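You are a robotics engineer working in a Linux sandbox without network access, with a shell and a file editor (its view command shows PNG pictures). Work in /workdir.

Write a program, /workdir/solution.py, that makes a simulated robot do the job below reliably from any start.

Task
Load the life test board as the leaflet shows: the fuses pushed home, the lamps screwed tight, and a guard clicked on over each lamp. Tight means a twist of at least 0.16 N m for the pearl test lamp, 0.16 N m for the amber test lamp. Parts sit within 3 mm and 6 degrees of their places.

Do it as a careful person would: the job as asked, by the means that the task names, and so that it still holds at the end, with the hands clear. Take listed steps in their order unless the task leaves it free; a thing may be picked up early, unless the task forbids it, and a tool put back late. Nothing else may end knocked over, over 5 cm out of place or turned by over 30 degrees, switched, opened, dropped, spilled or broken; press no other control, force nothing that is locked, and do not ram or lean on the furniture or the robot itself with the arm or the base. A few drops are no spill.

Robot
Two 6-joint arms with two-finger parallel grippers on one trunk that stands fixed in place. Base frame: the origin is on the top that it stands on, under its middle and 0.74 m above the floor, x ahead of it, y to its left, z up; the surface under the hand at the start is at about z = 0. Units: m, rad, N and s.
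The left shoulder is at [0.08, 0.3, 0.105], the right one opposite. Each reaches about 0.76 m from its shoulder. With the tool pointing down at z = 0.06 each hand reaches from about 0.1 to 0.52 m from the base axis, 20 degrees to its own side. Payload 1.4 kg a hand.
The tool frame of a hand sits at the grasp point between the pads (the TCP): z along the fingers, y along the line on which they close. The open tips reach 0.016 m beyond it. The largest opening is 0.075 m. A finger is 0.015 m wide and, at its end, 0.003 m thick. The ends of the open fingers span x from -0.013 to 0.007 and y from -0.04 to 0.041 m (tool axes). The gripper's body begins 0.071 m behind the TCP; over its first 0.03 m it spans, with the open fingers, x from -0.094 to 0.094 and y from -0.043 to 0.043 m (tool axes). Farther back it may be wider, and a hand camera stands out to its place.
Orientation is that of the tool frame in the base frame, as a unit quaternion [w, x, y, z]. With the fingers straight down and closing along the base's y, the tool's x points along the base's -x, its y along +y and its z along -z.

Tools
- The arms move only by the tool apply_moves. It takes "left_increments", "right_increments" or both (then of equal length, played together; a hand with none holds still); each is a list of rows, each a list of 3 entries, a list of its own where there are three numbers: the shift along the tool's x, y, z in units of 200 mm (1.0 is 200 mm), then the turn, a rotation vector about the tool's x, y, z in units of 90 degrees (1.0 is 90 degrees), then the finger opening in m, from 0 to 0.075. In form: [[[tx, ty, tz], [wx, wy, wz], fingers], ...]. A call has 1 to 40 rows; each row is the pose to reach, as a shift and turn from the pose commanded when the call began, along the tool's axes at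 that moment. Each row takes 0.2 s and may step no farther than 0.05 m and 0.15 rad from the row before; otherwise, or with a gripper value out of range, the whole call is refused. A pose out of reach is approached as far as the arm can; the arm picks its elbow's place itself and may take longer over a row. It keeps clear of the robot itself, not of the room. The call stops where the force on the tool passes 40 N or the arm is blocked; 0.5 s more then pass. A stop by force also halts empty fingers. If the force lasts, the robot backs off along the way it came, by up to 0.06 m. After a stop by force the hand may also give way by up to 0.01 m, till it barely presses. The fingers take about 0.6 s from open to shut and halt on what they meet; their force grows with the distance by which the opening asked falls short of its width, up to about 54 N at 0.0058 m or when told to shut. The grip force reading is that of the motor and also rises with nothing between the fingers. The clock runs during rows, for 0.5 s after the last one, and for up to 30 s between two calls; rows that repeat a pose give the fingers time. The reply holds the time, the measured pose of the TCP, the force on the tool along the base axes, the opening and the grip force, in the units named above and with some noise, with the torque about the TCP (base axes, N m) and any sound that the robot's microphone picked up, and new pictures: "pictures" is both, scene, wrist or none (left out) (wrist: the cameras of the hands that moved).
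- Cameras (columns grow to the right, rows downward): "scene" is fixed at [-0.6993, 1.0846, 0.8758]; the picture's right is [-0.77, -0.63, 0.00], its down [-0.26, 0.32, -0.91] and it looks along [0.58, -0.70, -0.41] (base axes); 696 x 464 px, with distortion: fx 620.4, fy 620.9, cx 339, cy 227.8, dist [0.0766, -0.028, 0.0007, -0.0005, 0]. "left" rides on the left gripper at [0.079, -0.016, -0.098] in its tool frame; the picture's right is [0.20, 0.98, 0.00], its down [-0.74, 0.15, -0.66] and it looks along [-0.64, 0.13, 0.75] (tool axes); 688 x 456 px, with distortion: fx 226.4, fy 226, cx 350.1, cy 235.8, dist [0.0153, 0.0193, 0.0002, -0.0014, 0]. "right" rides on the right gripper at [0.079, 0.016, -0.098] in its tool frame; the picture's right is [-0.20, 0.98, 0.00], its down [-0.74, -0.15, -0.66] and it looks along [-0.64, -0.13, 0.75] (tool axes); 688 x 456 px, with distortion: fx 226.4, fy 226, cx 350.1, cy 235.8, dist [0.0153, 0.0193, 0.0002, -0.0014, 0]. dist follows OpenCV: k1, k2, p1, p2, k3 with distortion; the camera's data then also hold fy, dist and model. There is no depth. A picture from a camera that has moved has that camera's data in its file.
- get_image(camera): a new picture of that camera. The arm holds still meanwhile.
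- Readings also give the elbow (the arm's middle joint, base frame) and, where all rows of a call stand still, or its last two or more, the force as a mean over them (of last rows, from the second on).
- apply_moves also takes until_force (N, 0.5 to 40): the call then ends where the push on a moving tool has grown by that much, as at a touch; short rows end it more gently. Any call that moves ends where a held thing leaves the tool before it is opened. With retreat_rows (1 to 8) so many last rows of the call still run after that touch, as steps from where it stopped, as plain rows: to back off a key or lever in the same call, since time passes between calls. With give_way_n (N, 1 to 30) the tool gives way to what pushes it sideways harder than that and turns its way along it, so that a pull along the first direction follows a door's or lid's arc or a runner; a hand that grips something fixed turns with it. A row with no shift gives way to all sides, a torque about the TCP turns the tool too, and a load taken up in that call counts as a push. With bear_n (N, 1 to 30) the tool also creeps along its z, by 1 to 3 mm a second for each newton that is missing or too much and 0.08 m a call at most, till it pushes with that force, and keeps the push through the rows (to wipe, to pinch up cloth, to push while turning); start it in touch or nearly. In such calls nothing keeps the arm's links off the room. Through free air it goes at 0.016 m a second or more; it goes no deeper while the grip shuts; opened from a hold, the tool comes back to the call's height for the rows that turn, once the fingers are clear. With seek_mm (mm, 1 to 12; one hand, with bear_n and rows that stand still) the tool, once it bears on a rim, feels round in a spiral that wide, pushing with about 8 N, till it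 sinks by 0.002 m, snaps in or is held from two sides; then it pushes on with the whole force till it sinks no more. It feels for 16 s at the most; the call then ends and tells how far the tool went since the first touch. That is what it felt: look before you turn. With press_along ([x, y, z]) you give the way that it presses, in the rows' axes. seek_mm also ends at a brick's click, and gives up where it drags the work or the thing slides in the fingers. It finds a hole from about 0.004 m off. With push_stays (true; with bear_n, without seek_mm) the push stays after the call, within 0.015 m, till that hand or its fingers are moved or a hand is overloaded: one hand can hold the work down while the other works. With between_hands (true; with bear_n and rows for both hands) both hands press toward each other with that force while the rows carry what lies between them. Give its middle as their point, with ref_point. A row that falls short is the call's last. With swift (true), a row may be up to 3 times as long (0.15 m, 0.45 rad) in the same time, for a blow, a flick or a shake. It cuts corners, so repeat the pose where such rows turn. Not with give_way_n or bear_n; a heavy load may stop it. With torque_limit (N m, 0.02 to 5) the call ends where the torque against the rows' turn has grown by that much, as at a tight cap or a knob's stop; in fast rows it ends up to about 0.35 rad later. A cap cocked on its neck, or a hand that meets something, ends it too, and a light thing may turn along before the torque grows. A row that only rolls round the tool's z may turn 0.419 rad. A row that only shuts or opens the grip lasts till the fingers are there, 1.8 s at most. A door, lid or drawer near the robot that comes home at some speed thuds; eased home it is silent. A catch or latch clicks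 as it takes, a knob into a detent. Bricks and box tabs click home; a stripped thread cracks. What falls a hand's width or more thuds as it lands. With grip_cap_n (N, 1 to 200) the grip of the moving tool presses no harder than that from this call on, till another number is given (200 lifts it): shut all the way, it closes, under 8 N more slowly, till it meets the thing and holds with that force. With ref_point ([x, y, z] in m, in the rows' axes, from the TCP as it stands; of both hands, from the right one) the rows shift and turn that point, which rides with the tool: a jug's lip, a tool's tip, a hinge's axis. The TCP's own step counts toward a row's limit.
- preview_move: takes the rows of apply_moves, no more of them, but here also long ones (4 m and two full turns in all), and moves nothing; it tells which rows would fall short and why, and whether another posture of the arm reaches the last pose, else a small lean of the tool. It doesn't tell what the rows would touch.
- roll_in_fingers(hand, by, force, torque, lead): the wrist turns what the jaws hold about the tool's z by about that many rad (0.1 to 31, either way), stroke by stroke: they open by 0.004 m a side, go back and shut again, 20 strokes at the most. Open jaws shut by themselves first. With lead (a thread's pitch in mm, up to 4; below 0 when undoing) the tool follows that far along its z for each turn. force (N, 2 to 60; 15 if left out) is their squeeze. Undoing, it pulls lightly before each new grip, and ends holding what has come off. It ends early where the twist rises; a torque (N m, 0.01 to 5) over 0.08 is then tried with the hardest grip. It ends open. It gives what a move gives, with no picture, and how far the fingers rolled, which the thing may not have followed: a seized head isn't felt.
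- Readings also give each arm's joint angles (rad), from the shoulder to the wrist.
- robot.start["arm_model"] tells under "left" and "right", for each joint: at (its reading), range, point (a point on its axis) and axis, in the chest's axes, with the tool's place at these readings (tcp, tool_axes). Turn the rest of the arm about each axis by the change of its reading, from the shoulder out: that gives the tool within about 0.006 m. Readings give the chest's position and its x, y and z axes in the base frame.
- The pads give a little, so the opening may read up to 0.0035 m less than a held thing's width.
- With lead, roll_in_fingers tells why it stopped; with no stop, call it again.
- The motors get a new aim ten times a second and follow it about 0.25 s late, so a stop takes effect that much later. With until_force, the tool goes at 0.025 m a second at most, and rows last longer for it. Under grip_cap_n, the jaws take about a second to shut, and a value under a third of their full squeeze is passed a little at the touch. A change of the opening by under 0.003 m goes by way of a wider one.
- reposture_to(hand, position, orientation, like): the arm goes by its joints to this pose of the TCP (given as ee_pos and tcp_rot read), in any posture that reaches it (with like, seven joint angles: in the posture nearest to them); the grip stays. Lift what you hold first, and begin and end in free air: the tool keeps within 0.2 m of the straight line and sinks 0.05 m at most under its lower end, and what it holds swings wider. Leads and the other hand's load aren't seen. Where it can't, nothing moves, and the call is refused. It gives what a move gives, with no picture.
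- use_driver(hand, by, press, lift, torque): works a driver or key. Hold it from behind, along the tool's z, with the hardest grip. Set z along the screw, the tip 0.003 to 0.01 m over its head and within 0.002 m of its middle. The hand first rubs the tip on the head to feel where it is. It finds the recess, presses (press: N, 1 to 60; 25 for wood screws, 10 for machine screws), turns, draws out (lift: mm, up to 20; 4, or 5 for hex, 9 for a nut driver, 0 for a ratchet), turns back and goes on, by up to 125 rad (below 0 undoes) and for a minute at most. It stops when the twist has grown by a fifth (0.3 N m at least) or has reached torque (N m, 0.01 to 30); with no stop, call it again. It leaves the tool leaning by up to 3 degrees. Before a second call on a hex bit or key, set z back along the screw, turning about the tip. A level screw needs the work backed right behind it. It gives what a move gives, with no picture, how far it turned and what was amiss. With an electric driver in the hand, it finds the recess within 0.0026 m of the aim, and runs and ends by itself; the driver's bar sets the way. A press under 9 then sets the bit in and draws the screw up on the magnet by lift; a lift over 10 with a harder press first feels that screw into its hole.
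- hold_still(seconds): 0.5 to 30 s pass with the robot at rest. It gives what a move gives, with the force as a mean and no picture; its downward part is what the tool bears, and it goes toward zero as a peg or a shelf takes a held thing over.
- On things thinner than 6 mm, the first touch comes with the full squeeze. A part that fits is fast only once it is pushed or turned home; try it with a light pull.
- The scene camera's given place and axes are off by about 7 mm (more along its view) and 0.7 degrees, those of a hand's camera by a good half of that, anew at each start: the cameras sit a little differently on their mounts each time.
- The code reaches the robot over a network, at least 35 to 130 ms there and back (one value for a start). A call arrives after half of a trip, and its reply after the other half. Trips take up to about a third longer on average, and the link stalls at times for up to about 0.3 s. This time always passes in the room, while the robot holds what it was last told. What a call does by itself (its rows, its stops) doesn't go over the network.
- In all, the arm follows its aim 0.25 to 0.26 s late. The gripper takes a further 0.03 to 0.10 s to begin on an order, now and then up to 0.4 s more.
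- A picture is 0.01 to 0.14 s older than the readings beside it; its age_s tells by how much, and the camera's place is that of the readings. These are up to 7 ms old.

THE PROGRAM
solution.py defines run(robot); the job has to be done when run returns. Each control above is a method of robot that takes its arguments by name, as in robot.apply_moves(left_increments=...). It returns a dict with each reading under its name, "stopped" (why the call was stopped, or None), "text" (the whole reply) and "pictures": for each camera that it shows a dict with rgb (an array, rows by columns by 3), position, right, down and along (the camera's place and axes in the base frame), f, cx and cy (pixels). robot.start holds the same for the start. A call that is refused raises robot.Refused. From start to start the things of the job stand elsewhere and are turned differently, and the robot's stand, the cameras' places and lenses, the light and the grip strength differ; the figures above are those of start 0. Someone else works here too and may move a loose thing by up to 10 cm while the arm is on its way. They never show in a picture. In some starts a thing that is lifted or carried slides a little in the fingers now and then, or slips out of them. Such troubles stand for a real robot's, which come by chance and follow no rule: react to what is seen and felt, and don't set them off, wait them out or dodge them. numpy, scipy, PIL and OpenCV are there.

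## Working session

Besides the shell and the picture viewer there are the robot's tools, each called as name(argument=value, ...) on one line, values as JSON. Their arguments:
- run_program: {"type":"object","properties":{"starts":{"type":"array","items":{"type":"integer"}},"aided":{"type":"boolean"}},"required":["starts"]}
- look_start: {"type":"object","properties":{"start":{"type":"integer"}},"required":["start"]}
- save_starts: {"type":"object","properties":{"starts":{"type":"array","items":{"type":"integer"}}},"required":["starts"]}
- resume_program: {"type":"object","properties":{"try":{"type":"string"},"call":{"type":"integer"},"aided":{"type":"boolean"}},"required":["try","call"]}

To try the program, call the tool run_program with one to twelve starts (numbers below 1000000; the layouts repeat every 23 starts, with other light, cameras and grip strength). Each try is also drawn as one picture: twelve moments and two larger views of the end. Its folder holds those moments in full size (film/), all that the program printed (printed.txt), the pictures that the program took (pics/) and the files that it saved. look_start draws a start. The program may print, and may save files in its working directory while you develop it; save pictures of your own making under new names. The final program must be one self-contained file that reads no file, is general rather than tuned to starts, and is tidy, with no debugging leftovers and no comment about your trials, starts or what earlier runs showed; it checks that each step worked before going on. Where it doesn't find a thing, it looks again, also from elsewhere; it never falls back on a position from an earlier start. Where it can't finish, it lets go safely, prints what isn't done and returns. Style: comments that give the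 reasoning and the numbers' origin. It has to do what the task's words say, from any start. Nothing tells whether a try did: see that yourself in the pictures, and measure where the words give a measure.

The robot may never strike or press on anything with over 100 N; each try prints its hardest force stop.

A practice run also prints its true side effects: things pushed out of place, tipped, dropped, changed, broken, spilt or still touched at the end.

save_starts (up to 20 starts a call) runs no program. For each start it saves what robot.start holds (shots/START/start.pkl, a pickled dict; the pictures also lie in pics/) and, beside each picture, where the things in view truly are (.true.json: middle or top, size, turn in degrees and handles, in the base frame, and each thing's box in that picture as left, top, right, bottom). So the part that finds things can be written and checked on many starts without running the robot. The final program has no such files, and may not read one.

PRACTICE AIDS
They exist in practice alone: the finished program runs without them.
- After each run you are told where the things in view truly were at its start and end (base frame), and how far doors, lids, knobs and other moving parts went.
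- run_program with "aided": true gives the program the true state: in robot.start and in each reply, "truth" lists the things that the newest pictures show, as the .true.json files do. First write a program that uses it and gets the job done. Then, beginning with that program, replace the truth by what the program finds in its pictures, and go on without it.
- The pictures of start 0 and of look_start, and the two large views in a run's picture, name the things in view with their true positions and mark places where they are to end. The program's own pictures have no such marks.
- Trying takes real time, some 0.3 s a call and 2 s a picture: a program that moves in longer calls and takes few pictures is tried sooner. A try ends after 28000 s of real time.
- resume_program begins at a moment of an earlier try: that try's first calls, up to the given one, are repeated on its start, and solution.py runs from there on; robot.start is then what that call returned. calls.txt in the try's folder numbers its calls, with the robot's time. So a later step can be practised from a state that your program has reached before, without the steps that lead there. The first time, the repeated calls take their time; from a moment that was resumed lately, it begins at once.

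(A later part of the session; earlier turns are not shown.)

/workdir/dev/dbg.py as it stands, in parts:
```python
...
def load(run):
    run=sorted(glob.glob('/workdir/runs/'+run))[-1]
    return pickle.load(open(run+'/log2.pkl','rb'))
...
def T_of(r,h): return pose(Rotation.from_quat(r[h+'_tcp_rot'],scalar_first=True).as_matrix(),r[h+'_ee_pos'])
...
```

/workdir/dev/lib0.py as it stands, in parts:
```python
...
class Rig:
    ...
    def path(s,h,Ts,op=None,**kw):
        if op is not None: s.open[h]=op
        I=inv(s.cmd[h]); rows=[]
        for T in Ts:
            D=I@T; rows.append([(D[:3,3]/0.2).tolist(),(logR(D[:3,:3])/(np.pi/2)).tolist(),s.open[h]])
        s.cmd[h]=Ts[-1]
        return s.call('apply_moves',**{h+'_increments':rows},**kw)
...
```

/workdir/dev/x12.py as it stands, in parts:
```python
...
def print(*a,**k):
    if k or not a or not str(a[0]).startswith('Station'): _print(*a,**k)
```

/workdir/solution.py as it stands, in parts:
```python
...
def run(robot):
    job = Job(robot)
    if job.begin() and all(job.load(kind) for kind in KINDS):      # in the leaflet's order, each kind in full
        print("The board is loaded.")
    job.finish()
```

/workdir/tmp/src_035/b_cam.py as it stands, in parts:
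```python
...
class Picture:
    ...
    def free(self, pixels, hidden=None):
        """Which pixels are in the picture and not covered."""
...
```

run_program(starts=[141,142,143,144,145,146,147,148,149,150])

```text
start 141: the program ran to its end; ended at 1272 s after 727 calls; force stops 0; side effects: none; picture: runs/039_start141/film.png
truly, at the start (base frame, m): red fuse middle [0.15, -0.074, 0.023], turned -74.0 degrees; blue fuse middle [0.176, -0.166, 0.023], turned -74.0 degrees; red fuse middle [0.163, -0.12, 0.023], turned -74.0 degrees; red fuse middle [0.189, -0.213, 0.023], turned -74.0 degrees; blue fuse middle [0.137, -0.028, 0.023], turned -74.0 degrees; pearl test lamp middle [0.395, -0.582, 0.049], turned -56.0 degrees; amber test lamp middle [0.29, -0.562, 0.049], turned -56.0 degrees; pearl test lamp middle [0.435, -0.508, 0.049], turned -56.0 degrees; pearl test lamp middle [0.333, -0.624, 0.049], turned -56.0 degrees; amber test lamp middle [0.352, -0.519, 0.049], turned -56.0 degrees; wire guard middle [0.115, 0.094, 0.057], turned -82.0 degrees; wire guard middle [0.225, 0.055, 0.057], turned -89.0 degrees; wire guard middle [0.227, 0.202, 0.057], turned -65.0 degrees; wire guard middle [0.428, 0.018, 0.057], turned -94.0 degrees; wire guard middle [0.417, 0.108, 0.057], turned -81.0 degrees; small parts crate middle [0.62, 0.28, 0.045], turned -91.0 degrees
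truly, at the end (base frame, m): red fuse middle [0.264, -0.04, 0.042], turned -90.0 degrees; blue fuse middle [0.264, -0.36, 0.042], turned -90.0 degrees; red fuse middle [0.264, -0.28, 0.042], turned -90.0 degrees; red fuse middle [0.264, -0.2, 0.042], turned -90.0 degrees; blue fuse middle [0.264, -0.12, 0.042], turned -90.0 degrees; pearl test lamp middle [0.324, -0.28, 0.067], turned 159.0 degrees; amber test lamp middle [0.324, -0.12, 0.067], turned -156.0 degrees; pearl test lamp middle [0.324, -0.2, 0.067], turned 173.0 degrees; pearl test lamp middle [0.324, -0.04, 0.067], turned -142.0 degrees; amber test lamp middle [0.324, -0.36, 0.067], turned 143.0 degrees; wire guard middle [0.324, -0.28, 0.079], turned -167.0 degrees; wire guard middle [0.324, -0.36, 0.079], turned -160.0 degrees; wire guard middle [0.324, -0.04, 0.079], turned -106.0 degrees; wire guard middle [0.324, -0.2, 0.079], turned -121.0 degrees; wire guard middle [0.324, -0.12, 0.079], turned -92.0 degrees; lamp holding block middle [0.373, -0.551, 0.012], turned -56.0 degrees
The board is loaded.

start 142: the program ran to its end; ended at 1411 s after 825 calls; force stops 0; side effects: none; picture: runs/039_start142/film.png
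truly, at the start (base frame, m): red fuse middle [0.157, 0.078, 0.023], turned -87.0 degrees; blue fuse middle [0.162, -0.018, 0.023], turned -87.0 degrees; red fuse middle [0.159, 0.03, 0.023], turned -87.0 degrees; red fuse middle [0.165, -0.066, 0.023], turned -87.0 degrees; blue fuse middle [0.154, 0.126, 0.023], turned -87.0 degrees; pearl test lamp middle [0.434, -0.256, 0.049], turned -70.0 degrees; amber test lamp middle [0.338, -0.21, 0.049], turned -70.0 degrees; pearl test lamp middle [0.492, -0.195, 0.049], turned -70.0 degrees; pearl test lamp middle [0.363, -0.281, 0.049], turned -70.0 degrees; amber test lamp middle [0.408, -0.184, 0.049], turned -70.0 degrees; wire guard middle [0.108, 0.461, 0.057], turned -110.0 degrees; wire guard middle [0.171, 0.277, 0.057], turned -63.0 degrees; wire guard middle [0.234, 0.461, 0.057], turned -102.0 degrees; wire guard middle [0.293, 0.372, 0.057], turned -68.0 degrees; wire guard middle [0.386, 0.412, 0.057], turned -111.0 degrees; lamp holding block middle [0.421, -0.22, 0.012], turned -70.0 degrees
truly, at the end (base frame, m): red fuse middle [0.264, 0.26, 0.042], turned -90.0 degrees; blue fuse middle [0.264, -0.06, 0.042], turned -90.0 degrees; red fuse middle [0.264, 0.1, 0.042], turned -90.0 degrees; red fuse middle [0.264, 0.02, 0.042], turned -90.0 degrees; blue fuse middle [0.264, 0.18, 0.043], turned -90.0 degrees; pearl test lamp middle [0.324, 0.02, 0.067], turned 151.0 degrees; amber test lamp middle [0.324, 0.18, 0.067], turned 151.0 degrees; pearl test lamp middle [0.324, 0.1, 0.067], turned 151.0 degrees; pearl test lamp middle [0.324, 0.26, 0.067], turned 174.0 degrees; amber test lamp middle [0.324, -0.06, 0.067], turned 136.0 degrees; wire guard middle [0.324, 0.1, 0.079], turned 111.0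 degrees; wire guard middle [0.324, 0.26, 0.079], turned -112.0 degrees; wire guard middle [0.324, 0.02, 0.079], turned 165.0 degrees; wire guard middle [0.324, -0.06, 0.079], turned -147.0 degrees; wire guard middle [0.324, 0.18, 0.079], turned -161.0 degrees
The board is loaded.

start 143: the program ran to its end; ended at 1312 s after 762 calls; force stops 0; side effects: none; picture: runs/039_start143/film.png
truly, at the start (base frame, m): red fuse middle [0.193, 0.015, 0.023], turned -89.0 degrees; blue fuse middle [0.195, -0.081, 0.023], turned -89.0 degrees; red fuse middle [0.194, -0.033, 0.023], turned -89.0 degrees; red fuse middle [0.196, -0.129, 0.023], turned -89.0 degrees; blue fuse middle [0.192, 0.063, 0.023], turned -89.0 degrees; pearl test lamp middle [0.356, -0.386, 0.049], turned -96.0 degrees; amber test lamp middle [0.289, -0.303, 0.049], turned -96.0 degrees; pearl test lamp middle [0.435, -0.355, 0.049], turned -96.0 degrees; pearl test lamp middle [0.282, -0.378, 0.049], turned -96.0 degrees; amber test lamp middle [0.364, -0.31, 0.049], turned -96.0 degrees; wire guard middle [0.135, 0.14, 0.057], turned -109.0 degrees; wire guard middle [0.39, 0.405, 0.057], turned -91.0 degrees; wire guard middle [0.202, 0.241, 0.057], turned -66.0 degrees; wire guard middle [0.372, 0.295, 0.057], turned -83.0 degrees; lamp holding block middle [0.36, -0.348, 0.012], turned -96.0 degrees; leaflet middle [0.579, 0.099, 0.133], turned -98.0 degrees
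truly, at the end (base frame, m): red fuse middle [0.264, 0.16, 0.042], turned -90.0 degrees; blue fuse middle [0.264, -0.16, 0.042], turned -90.0 degrees; red fuse middle [0.264, 0.0, 0.042], turned -90.0 degrees; red fuse middle [0.264, -0.08, 0.042], turned -90.0 degrees; blue fuse middle [0.264, 0.08, 0.042], turned -90.0 degrees; pearl test lamp middle [0.324, 0.0, 0.067], turned 143.0 degrees; amber test lamp middle [0.324, 0.08, 0.067], turned 142.0 degrees; pearl test lamp middle [0.324, -0.08, 0.067], turned 127.0 degrees; pearl test lamp middle [0.324, 0.16, 0.067], turned 158.0 degrees; amber test lamp middle [0.324, -0.16, 0.067], turned 113.0 degrees; wire guard middle [0.324, 0.16, 0.079], turned -127.0 degrees; wire guard middle [0.324, -0.16, 0.079], turned -156.0 degrees; wire guard middle [0.324, 0.0, 0.079], turned -153.0 degrees; wire guard middle [0.324, 0.08, 0.079], turned -128.0 degrees; wire guard middle [0.324, -0.08, 0.079], turned -143.0 degrees; lamp holding block middle [0.36, -0.348, 0.012], turned -96.0 degrees
The board is loaded.

start 144: the program ran to its end; ended at 1303 s after 759 calls; force stops 0; side effects: none; picture: runs/039_start144/film.png
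truly, at the start (base frame, m): red fuse middle [0.166, 0.115, 0.023], turned -91.0 degrees; blue fuse middle [0.164, 0.019, 0.023], turned -91.0 degrees; red fuse middle [0.165, 0.067, 0.023], turned -91.0 degrees; red fuse middle [0.163, -0.029, 0.023], turned -91.0 degrees; blue fuse middle [0.167, 0.163, 0.023], turned -91.0 degrees; pearl test lamp middle [0.268, -0.243, 0.049], turned -76.0 degrees; amber test lamp middle [0.177, -0.187, 0.049], turned -76.0 degrees; pearl test lamp middle [0.332, -0.188, 0.049], turned -76.0 degrees; pearl test lamp middle [0.195, -0.261, 0.049], turned -76.0 degrees; amber test lamp middle [0.25, -0.169, 0.049], turned -76.0 degrees; wire guard middle [0.111, 0.441, 0.057], turned -65.0 degrees; wire guard middle [0.175, 0.334, 0.057], turned -78.0 degrees; wire guard middle [0.281, 0.532, 0.057], turned -68.0 degrees; wire guard middle [0.295, 0.42, 0.057], turned -111.0 degrees; wire guard middle [0.433, 0.491, 0.057], turned -108.0 degrees; lamp holding block middle [0.259, -0.206, 0.012], turned -76.0 degrees
truly, at the end (base frame, m): red fuse middle [0.264, 0.31, 0.042], turned -90.0 degrees; blue fuse middle [0.264, -0.01, 0.042], turned -90.0 degrees; red fuse middle [0.264, 0.15, 0.042], turned -90.0 degrees; red fuse middle [0.264, 0.07, 0.042], turned -90.0 degrees; blue fuse middle [0.264, 0.23, 0.042], turned -90.0 degrees; pearl test lamp middle [0.324, 0.15, 0.067], turned 164.0 degrees; amber test lamp middle [0.324, 0.23, 0.067], turned 165.0 degrees; pearl test lamp middle [0.324, 0.31, 0.067], turned 180.0 degrees; pearl test lamp middle [0.324, 0.07, 0.067], turned -167.0 degrees; amber test lamp middle [0.324, -0.01, 0.067], turned 119.0 degrees; wire guard middle [0.324, 0.15, 0.079], turned -110.0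 degrees; wire guard middle [0.324, 0.31, 0.079], turned -33.0 degrees; wire guard middle [0.324, 0.07, 0.079], turned -157.0 degrees; wire guard middle [0.324, -0.01, 0.079], turned 176.0 degrees; wire guard middle [0.324, 0.23, 0.079], turned -153.0 degrees; lamp holding block middle [0.259, -0.206, 0.012], turned -76.0 degrees
The board is loaded.

start 145: the program ran to its end; ended at 1466 s after 783 calls; force stops 0; side effects: none; picture: runs/039_start145/film.png
truly, at the start (base frame, m): red fuse middle [0.154, 0.121, 0.023], turned -109.0 degrees; blue fuse middle [0.123, 0.03, 0.023], turned -109.0 degrees; red fuse middle [0.138, 0.076, 0.023], turned -109.0 degrees; red fuse middle [0.107, -0.015, 0.023], turned -109.0 degrees; pearl test lamp middle [0.441, -0.265, 0.049], turned -71.0 degrees; amber test lamp middle [0.345, -0.219, 0.049], turned -71.0 degrees; pearl test lamp middle [0.499, -0.205, 0.049], turned -71.0 degrees; pearl test lamp middle [0.371, -0.29, 0.049], turned -71.0 degrees; amber test lamp middle [0.416, -0.194, 0.049], turned -71.0 degrees; wire guard middle [0.138, 0.472, 0.057], turned -62.0 degrees; wire guard middle [0.189, 0.305, 0.057], turned -103.0 degrees; wire guard middle [0.244, 0.479, 0.057], turned -84.0 degrees; wire guard middle [0.272, 0.36, 0.057], turned -95.0 degrees; wire guard middle [0.361, 0.438, 0.057], turned -83.0 degrees; lamp holding block middle [0.429, -0.23, 0.012], turned -71.0 degrees; leaflet middle [0.541, 0.184, 0.133], turned -91.0 degrees
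truly, at the end (base frame, m): red fuse middle [0.264, 0.26, 0.042], turned -90.0 degrees; blue fuse middle [0.264, -0.06, 0.042], turned -90.0 degrees; red fuse middle [0.264, 0.1, 0.042], turned -90.0 degrees; red fuse middle [0.264, 0.02, 0.042], turned -90.0 degrees; blue fuse middle [0.264, 0.18, 0.042], turned -90.0 degrees; pearl test lamp middle [0.324, 0.1, 0.067], turned 171.0 degrees; amber test lamp middle [0.324, 0.18, 0.067], turned 154.0 degrees; pearl test lamp middle [0.324, 0.02, 0.067], turned 139.0 degrees; pearl test lamp middle [0.324, 0.26, 0.067], turned -146.0 degrees; amber test lamp middle [0.324, -0.06, 0.067], turned 140.0 degrees; wire guard middle [0.324, 0.02, 0.079], turned 178.0 degrees; wire guard middle [0.324, 0.26, 0.079], turned -58.0 degrees; wire guard middle [0.324, 0.1, 0.079], turned -160.0 degrees; wire guard middle [0.324, -0.06, 0.079], turned -155.0 degrees; wire guard middle [0.324, 0.18, 0.079], turned -142.0 degrees
The board is loaded.

start 146: the program ran to its end; ended at 1248 s after 716 calls; force stops 0; side effects: none; picture: runs/039_start146/film.png
truly, at the start (base frame, m): red fuse middle [0.18, -0.064, 0.023], turned -91.0 degrees; blue fuse middle [0.178, -0.16, 0.023], turned -91.0 degrees; red fuse middle [0.179, -0.112, 0.023], turned -91.0 degrees; red fuse middle [0.177, -0.208, 0.023], turned -91.0 degrees; blue fuse middle [0.181, -0.016, 0.023], turned -91.0 degrees; pearl test lamp middle [0.319, -0.555, 0.049], turned -90.0 degrees; amber test lamp middle [0.243, -0.479, 0.049], turned -90.0 degrees; pearl test lamp middle [0.394, -0.516, 0.049], turned -90.0 degrees; pearl test lamp middle [0.244, -0.555, 0.049], turned -90.0 degrees; amber test lamp middle [0.318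, -0.479, 0.049], turned -90.0 degrees; wire guard middle [0.106, 0.158, 0.057], turned -74.0 degrees; wire guard middle [0.14, 0.069, 0.057], turned -83.0 degrees; wire guard middle [0.309, 0.064, 0.057], turned -92.0 degrees; wire guard middle [0.444, 0.134, 0.057], turned -122.0 degrees; lamp holding block middle [0.319, -0.517, 0.012], turned -90.0 degrees; small parts crate middle [0.62, 0.28, 0.045], turned -91.0 degrees
truly, at the end (base frame, m): red fuse middle [0.264, -0.04, 0.042], turned -90.0 degrees; blue fuse middle [0.264, -0.36, 0.042], turned -90.0 degrees; red fuse middle [0.264, -0.28, 0.042], turned -90.0 degrees; red fuse middle [0.264, -0.2, 0.042], turned -90.0 degrees; blue fuse middle [0.264, -0.12, 0.042], turned -90.0 degrees; pearl test lamp middle [0.324, -0.2, 0.067], turned 149.0 degrees; amber test lamp middle [0.324, -0.12, 0.067], turned 164.0 degrees; pearl test lamp middle [0.324, -0.28, 0.067], turned 120.0 degrees; pearl test lamp middle [0.324, -0.04, 0.067], turned -165.0 degrees; amber test lamp middle [0.324, -0.36, 0.067], turned 106.0 degrees; wire guard middle [0.324, -0.2, 0.079], turned -150.0 degrees; wire guard middle [0.324, -0.36, 0.079], turned -175.0 degrees; wire guard middle [0.324, -0.12, 0.079], turned -85.0 degrees; wire guard middle [0.324, -0.28, 0.079], turned -137.0 degrees; wire guard middle [0.324, -0.04, 0.079], turned -153.0 degrees; lamp holding block middle [0.319, -0.517, 0.012], turned -90.0 degrees
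The board is loaded.

start 147: the program ran to its end; ended at 1235 s after 700 calls; force stops 0; side effects: none; picture: runs/039_start147/film.png
truly, at the start (base frame, m): red fuse middle [0.16, -0.089, 0.023], turned -93.0 degrees; blue fuse middle [0.156, -0.185, 0.023], turned -93.0 degrees; red fuse middle [0.158, -0.137, 0.023], turned -93.0 degrees; red fuse middle [0.153, -0.233, 0.023], turned -93.0 degrees; blue fuse middle [0.163, -0.041, 0.023], turned -93.0 degrees; pearl test lamp middle [0.198, -0.559, 0.049], turned -114.0 degrees; amber test lamp middle [0.161, -0.459, 0.049], turned -114.0 degrees; pearl test lamp middle [0.282, -0.555, 0.049], turned -114.0 degrees; pearl test lamp middle [0.13, -0.528, 0.049], turned -114.0 degrees; amber test lamp middle [0.23, -0.489, 0.049], turned -114.0 degrees; wire guard middle [0.117, 0.13, 0.057], turned -55.0 degrees; wire guard middle [0.161, 0.036, 0.057], turned -93.0 degrees; wire guard middle [0.252, 0.208, 0.057], turned -84.0 degrees; wire guard middle [0.245, 0.093, 0.057], turned -78.0 degrees; wire guard middle [0.463, 0.139, 0.057], turned -83.0 degrees; leaflet middle [0.523, -0.15, 0.133], turned -87.0 degrees
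truly, at the end (base frame, m): red fuse middle [0.264, -0.04, 0.042], turned -90.0 degrees; blue fuse middle [0.264, -0.36, 0.042], turned -90.0 degrees; red fuse middle [0.264, -0.28, 0.042], turned -90.0 degrees; red fuse middle [0.264, -0.2, 0.042], turned -90.0 degrees; blue fuse middle [0.264, -0.12, 0.042], turned -90.0 degrees; pearl test lamp middle [0.324, -0.2, 0.067], turned 158.0 degrees; amber test lamp middle [0.324, -0.12, 0.067], turned 157.0 degrees; pearl test lamp middle [0.324, -0.28, 0.067], turned 126.0 degrees; pearl test lamp middle [0.324, -0.04, 0.067], turned 171.0 degrees; amber test lamp middle [0.324, -0.36, 0.067], turned 97.0 degrees; wire guard middle [0.324, -0.28, 0.079], turned -144.0 degrees; wire guard middle [0.324, -0.36, 0.079], turned 177.0 degrees; wire guard middle [0.324, -0.04, 0.079], turned -98.0 degrees; wire guard middle [0.324, -0.2, 0.079], turned -123.0 degrees; wire guard middle [0.324, -0.12, 0.079], turned -128.0 degrees; lamp holding block middle [0.214, -0.524, 0.012], turned -114.0 degrees
The board is loaded.

start 148: the program ran to its end; ended at 1220 s after 706 calls; force stops 0; side effects: none; picture: runs/039_start148/film.png
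truly, at the start (base frame, m): red fuse middle [0.175, -0.081, 0.023], turned -104.0 degrees; blue fuse middle [0.152, -0.174, 0.023], turned -104.0 degrees; red fuse middle [0.164, -0.127, 0.023], turned -104.0 degrees; red fuse middle [0.141, -0.221, 0.023], turned -104.0 degrees; blue fuse middle [0.187, -0.034, 0.023], turned -104.0 degrees; pearl test lamp middle [0.392, -0.552, 0.049], turned -91.0 degrees; amber test lamp middle [0.319, -0.475, 0.049], turned -91.0 degrees; pearl test lamp middle [0.468, -0.515, 0.049], turned -91.0 degrees; pearl test lamp middle [0.317, -0.551, 0.049], turned -91.0 degrees; amber test lamp middle [0.394, -0.476, 0.049], turned -91.0 degrees; wire guard middle [0.172, 0.189, 0.057], turned -93.0 degrees; wire guard middle [0.113, 0.057, 0.057], turned -61.0 degrees; wire guard middle [0.208, 0.108, 0.057], turned -88.0 degrees; wire guard middle [0.306, 0.089, 0.057], turned -79.0 degrees; wire guard middle [0.447, 0.119, 0.057], turned -73.0 degrees; small parts crate middle [0.62, 0.28, 0.045], turned -91.0 degrees
truly, at the end (base frame, m): red fuse middle [0.264, -0.04, 0.042], turned -90.0 degrees; blue fuse middle [0.264, -0.36, 0.042], turned -90.0 degrees; red fuse middle [0.264, -0.28, 0.042], turned -90.0 degrees; red fuse middle [0.264, -0.2, 0.042], turned -90.0 degrees; blue fuse middle [0.264, -0.12, 0.042], turned -90.0 degrees; pearl test lamp middle [0.324, -0.2, 0.067], turned 147.0 degrees; amber test lamp middle [0.324, -0.36, 0.067], turned 102.0 degrees; pearl test lamp middle [0.324, -0.28, 0.067], turned 117.0 degrees; pearl test lamp middle [0.324, -0.04, 0.067], turned 177.0 degrees; amber test lamp middle [0.324, -0.12, 0.067], turned 161.0 degrees; wire guard middle [0.324, -0.12, 0.079],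 turned -141.0 degrees; wire guard middle [0.324, -0.36, 0.079], turned -154.0 degrees; wire guard middle [0.324, -0.28, 0.079], turned -166.0 degrees; wire guard middle [0.324, -0.2, 0.079], turned -126.0 degrees; wire guard middle [0.324, -0.04, 0.079], turned -90.0 degrees; lamp holding block middle [0.393, -0.514, 0.012], turned -91.0 degrees
The board is loaded.

start 149: the program ran to its end; ended at 1429 s after 813 calls; force stops 0; side effects: none; picture: runs/039_start149/film.png
truly, at the start (base frame, m): blue fuse middle [0.151, 0.084, 0.023], turned -104.0 degrees; red fuse middle [0.162, 0.131, 0.023], turned -104.0 degrees; red fuse middle [0.139, 0.038, 0.023], turned -104.0 degrees; pearl test lamp middle [0.264, -0.222, 0.049], turned -118.0 degrees; amber test lamp middle [0.234, -0.12, 0.049], turned -118.0 degrees; pearl test lamp middle [0.348, -0.224, 0.049], turned -118.0 degrees; pearl test lamp middle [0.198, -0.187, 0.049], turned -118.0 degrees; amber test lamp middle [0.3, -0.155, 0.049], turned -118.0 degrees; wire guard middle [0.109, 0.444, 0.057], turned -77.0 degrees; wire guard middle [0.183, 0.343, 0.057], turned -99.0 degrees; wire guard middle [0.209, 0.516, 0.057], turned -77.0 degrees; wire guard middle [0.297, 0.466, 0.057], turned -76.0 degrees; wire guard middle [0.381, 0.444, 0.057], turned -84.0 degrees; leaflet middle [0.553, 0.257, 0.133], turned -84.0 degrees; lamp holding block middle [0.282, -0.189, 0.012], turned -118.0 degrees; fuse holding strip middle [0.162, 0.131, 0.009], turned -104.0 degrees
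truly, at the end (base frame, m): red fuse middle [0.264, 0.31, 0.042], turned -90.0 degrees; blue fuse middle [0.264, -0.01, 0.042], turned -90.0 degrees; red fuse middle [0.264, 0.15, 0.042], turned -90.0 degrees; blue fuse middle [0.264, 0.23, 0.042], turned -90.0 degrees; pearl test lamp middle [0.324, 0.07, 0.067], turned 106.0 degrees; amber test lamp middle [0.324, 0.23, 0.067], turned 123.0 degrees; pearl test lamp middle [0.324, 0.15, 0.067], turned 93.0 degrees; pearl test lamp middle [0.324, 0.31, 0.067], turned 137.0 degrees; wire guard middle [0.324, 0.15, 0.079], turned -152.0 degrees; wire guard middle [0.324, 0.31, 0.079], turned -54.0 degrees; wire guard middle [0.324, -0.01, 0.079], turned 162.0 degrees; wire guard middle [0.324, 0.07, 0.079], turned -150.0 degrees; wire guard middle [0.324, 0.23, 0.079], turned -114.0 degrees; lamp holding block middle [0.282, -0.189, 0.012], turned -118.0 degrees
The board is loaded.

start 150: the program ran to its end; ended at 1277 s after 711 calls; force stops 0; side effects: none; picture: runs/039_start150/film.png
truly, at the start (base frame, m): blue fuse middle [0.187, -0.153, 0.023], turned -80.0 degrees; red fuse middle [0.179, -0.106, 0.023], turned -80.0 degrees; red fuse middle [0.196, -0.2, 0.023], turned -80.0 degrees; blue fuse middle [0.162, -0.011, 0.023], turned -80.0 degrees; pearl test lamp middle [0.248, -0.559, 0.049], turned -114.0 degrees; amber test lamp middle [0.211, -0.459, 0.049], turned -114.0 degrees; pearl test lamp middle [0.332, -0.555, 0.049], turned -114.0 degrees; pearl test lamp middle [0.18, -0.529, 0.049], turned -114.0 degrees; amber test lamp middle [0.279, -0.49, 0.049], turned -114.0 degrees; wire guard middle [0.133, 0.086, 0.057], turned -85.0 degrees; wire guard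 middle [0.22, 0.1, 0.057], turned -87.0 degrees; wire guard middle [0.293, 0.191, 0.057], turned -99.0 degrees; wire guard middle [0.3, 0.089, 0.057], turned -87.0 degrees; wire guard middle [0.381, 0.095, 0.057], turned -81.0 degrees; small parts crate middle [0.62, 0.28, 0.045], turned -91.0 degrees; leaflet middle [0.555, -0.075, 0.133], turned -89.0 degrees
truly, at the end (base frame, m): red fuse middle [0.264, -0.04, 0.042], turned -90.0 degrees; blue fuse middle [0.264, -0.12, 0.042], turned -90.0 degrees; red fuse middle [0.264, -0.2, 0.042], turned -90.0 degrees; red fuse middle [0.264, -0.28, 0.042], turned -90.0 degrees; blue fuse middle [0.264, -0.36, 0.042], turned -90.0 degrees; pearl test lamp middle [0.324, -0.2, 0.067], turned 127.0 degrees; amber test lamp middle [0.324, -0.12, 0.067], turned 142.0 degrees; pearl test lamp middle [0.324, -0.28, 0.067], turned 113.0 degrees; pearl test lamp middle [0.324, -0.04, 0.067], turned 172.0 degrees; amber test lamp middle [0.324, -0.36, 0.067], turned 82.0 degrees; wire guard middle [0.324, -0.36, 0.079], turned -174.0 degrees; wire guard middle [0.324, -0.28, 0.079], turned -162.0 degrees; wire guard middle [0.324, -0.04, 0.079], turned -127.0 degrees; wire guard middle [0.324, -0.2, 0.079], turned -116.0 degrees; wire guard middle [0.324, -0.12, 0.079], turned -96.0 degrees; lamp holding block middle [0.264, -0.525, 0.012], turned -114.0 degrees
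The board is loaded.
```

```bash
cd /workdir && head -c 600 runs/039_start142/calls.txt; echo; grep -c -i "snap\|click" runs/039_start142/calls.txt; cat runs/039_start142/pics/$(ls runs/039_start142/pics | grep json | sed -n 30p) | head -c 600; echo; python3 - <<'E'
import glob,cv2,numpy as np
def pick(run,idx):
    f=sorted(glob.glob('/workdir/runs/%s/pics/*.png'%run)); out=[]
    for i in idx:
        im=cv2.imread(f[i]); im=cv2.resize(im,(688,456)); cv2.putText(im,run[-3:]+' '+f[i].split('/')[-1],(5,20),0,.7,(0,255,255),2); out.append(im)
    return out
ims=pick('039_start149',(-16,-11))+pick('039_start142',(-6,-1))
cv2.imwrite('/workdir/tmp/m.png',np.vstack([np.hstack(ims[:2]),np.hstack(ims[2:])]))
ims=[cv2.resize(i,(344,228),interpolation=cv2.INTER_AREA) for i in pick('037_start132',range(-16,-4))]
cv2.imwrite('/workdir/tmp/m2.png',np.vstack([np.hstack(ims[i:i+4]) for i in (0,4,8)]))
E
md5sum solution.py tmp/final_037.py
```

```text
1 0.8 s reposture_to
2 1.6 s reposture_to
3 3.4 s apply_moves
4 6.8 s apply_moves
5 8.4 s apply_moves
6 11.5 s apply_moves
7 11.6 s get_image
8 15.4 s apply_moves
9 15.4 s get_image
10 17.4 s apply_moves
11 17.5 s get_image
12 19.7 s apply_moves
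13 19.8 s get_image
14 21.4 s apply_moves
15 21.4 s get_image
16 29.4 s apply_moves
17 33.5 s apply_moves
18 33.6 s get_image
19 37.4 s apply_moves
20 37.5 s get_image
21 39.5 s apply_moves
22 39.5 s get_image
23 41.7 s apply_moves
24 41.8 s get_image
25 43.4 s apply_moves
26 43.5 s get_image
27 62.0 s apply_moves
28 62.1 s preview_move
29 67.5 s apply
0
{"position": [0.1348, 0.0999, 0.1369], "right": [0.9792, 0.1981, 0.0448], "down": [0.1114, -0.7086, 0.6968], "along": [0.1698, -0.6772, -0.7159], "f": 226.4, "cx": 350.1, "cy": 235.8, "fy": 226.0, "dist": [0.0153, 0.0193, 0.0002, -0.0014, 0], "model": "radial", "age_s": 0.056}
46f0e3a9c810fae1e7f85a766a9f8c70  solution.py
46f0e3a9c810fae1e7f85a766a9f8c70  tmp/final_037.py
```

View /workdir/tmp/m.png

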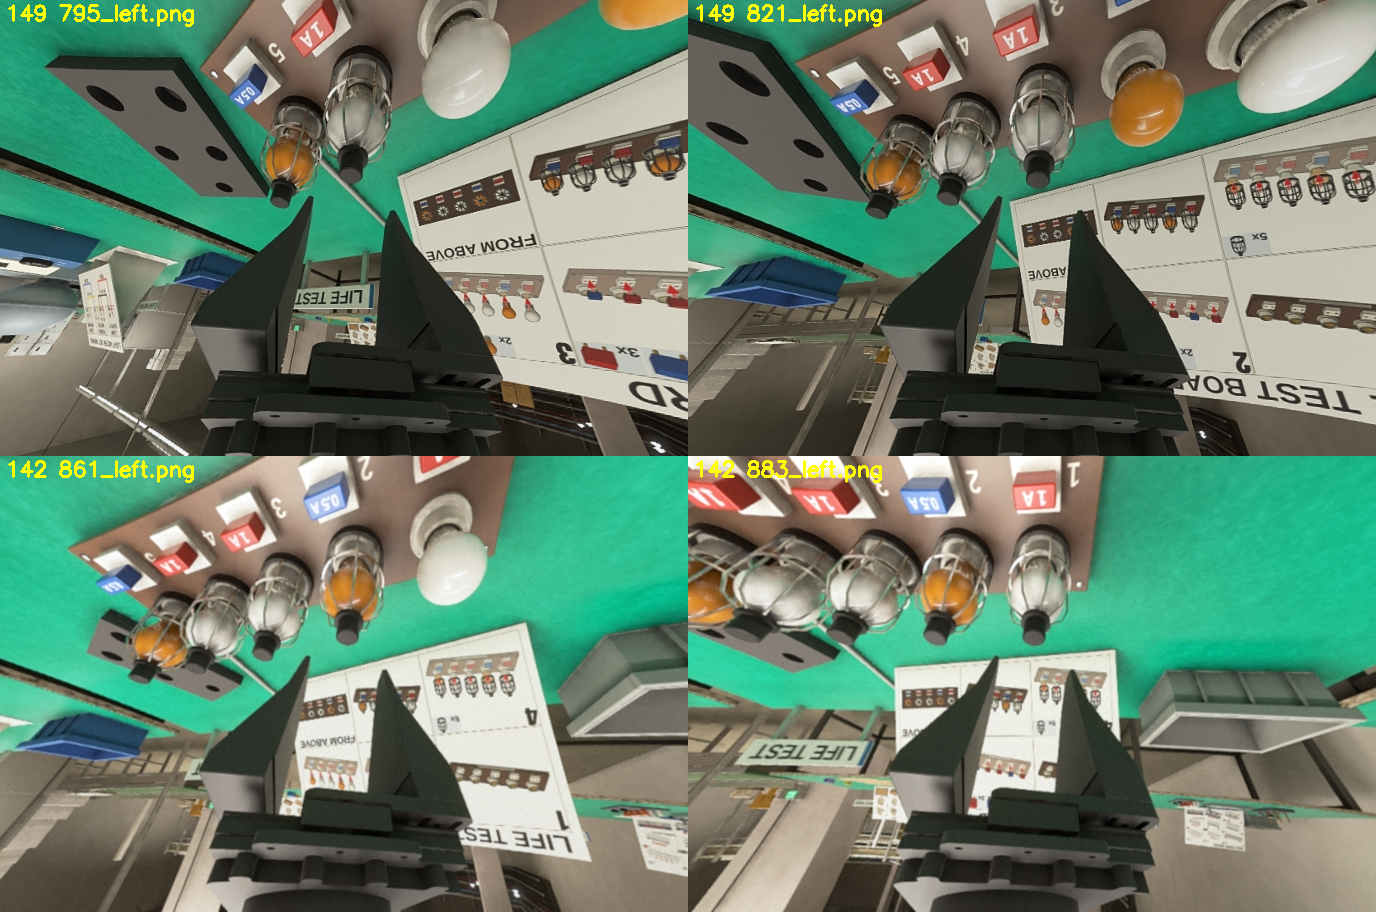

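View /workdir/tmp/m2.png

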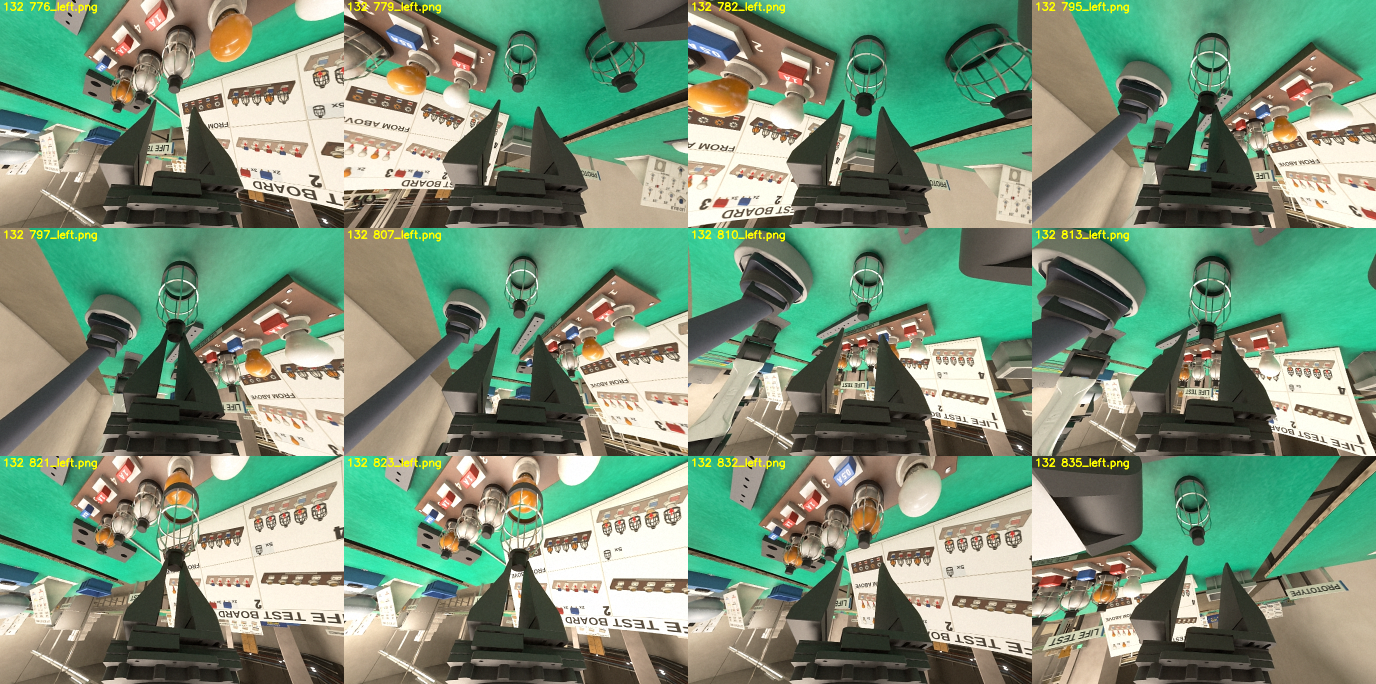

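```bash
cd /workdir && OMP_NUM_THREADS=1 python3 - <<'E'
exec(open('/workdir/dev/dbg.py').read())
allp=[];allf=[]
for d in sorted(glob.glob('/workdir/runs/036_*')):
    L,N=load(os.path.basename(d)); peaks_=[]; free=[]; heard={}
    for n,(name,kw,r) in enumerate(L):
        if r.get('heard'): heard[str(r['heard'])]=heard.get(str(r['heard']),0)+1
        if name=='apply_moves' and 'torque_limit' in kw:
            h='left' if 'left_increments' in kw else 'right'
            tw=lambda r:-np.array(r[h+'_torque'])@T_of(r,h)[:3,2]
            if r['stopped']:
                m=n+1; v=[]
                while L[m][0]!='apply_moves' or L[m][1][h+'_increments'][-1][2]==0: v.append(tw(L[m][2])); m+=1
                peaks_.append(max(v))
            else: free.append(tw(r))
    allp+=peaks_; allf+=free
    print(d[-3:],np.round(peaks_,2),'free-running max %.2f'%max(free),heard)
print(min(allp),max(allp),np.median(allf),max(allf))
E
```

```text
116 [0.3  0.51 0.31 0.55 0.34 0.55 0.33 0.49 0.52] free-running max 0.09 {'snap': 10}
117 [0.31 0.44 0.31 0.5  0.31 0.63 0.33 0.63 0.59] free-running max 0.09 {'snap': 10}
118 [0.26 0.35 0.68 0.32 0.47 0.31 0.45 0.11 0.36 0.62 0.34 0.6 ] free-running max 0.09 {'snap': 10}
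119 [0.33 0.46 0.06 0.3  0.61 0.34 0.62 0.5  0.07 0.3  0.59] free-running max 0.10 {'snap': 10}
120 [0.33 0.52 0.35 0.57 0.35 0.66 0.34 0.5  0.29 0.56] free-running max 0.18 {'snap': 10}
121 [0.06 0.35 0.46 0.37 0.49 0.35 0.47 0.37 0.64 0.34 0.58] free-running max 0.74 {'snap': 10}
122 [0.51 0.34 0.45 0.3  0.59 0.35 0.59 0.06 0.34 0.48] free-running max 0.07 {'snap': 10}
123 [0.35 0.6  0.33 0.45 0.31 0.5  0.33 0.49 0.3  0.51] free-running max 0.12 {'snap': 10}
124 [0.27 0.47 0.3  0.47 0.3  0.57 0.3  0.52 0.38 0.5 ] free-running max 0.11 {'snap': 10}
125 [0.34 0.6  0.3  0.51 0.34 0.67 0.31 0.46 0.27 0.59] free-running max 0.11 {'snap': 10}
126 [0.32 0.57 0.3  0.53 0.3  0.54 0.05 0.33 0.52 0.09 0.31 0.43] free-running max 0.08 {'snap': 10}
127 [0.38 0.51 0.55 0.33 0.44 0.32 0.41 0.09 0.11 0.3  0.61] free-running max 0.07 {'snap': 10}
0.04768498108471609 0.6846196589020717 0.05539864702520711 0.7393369777430693
```

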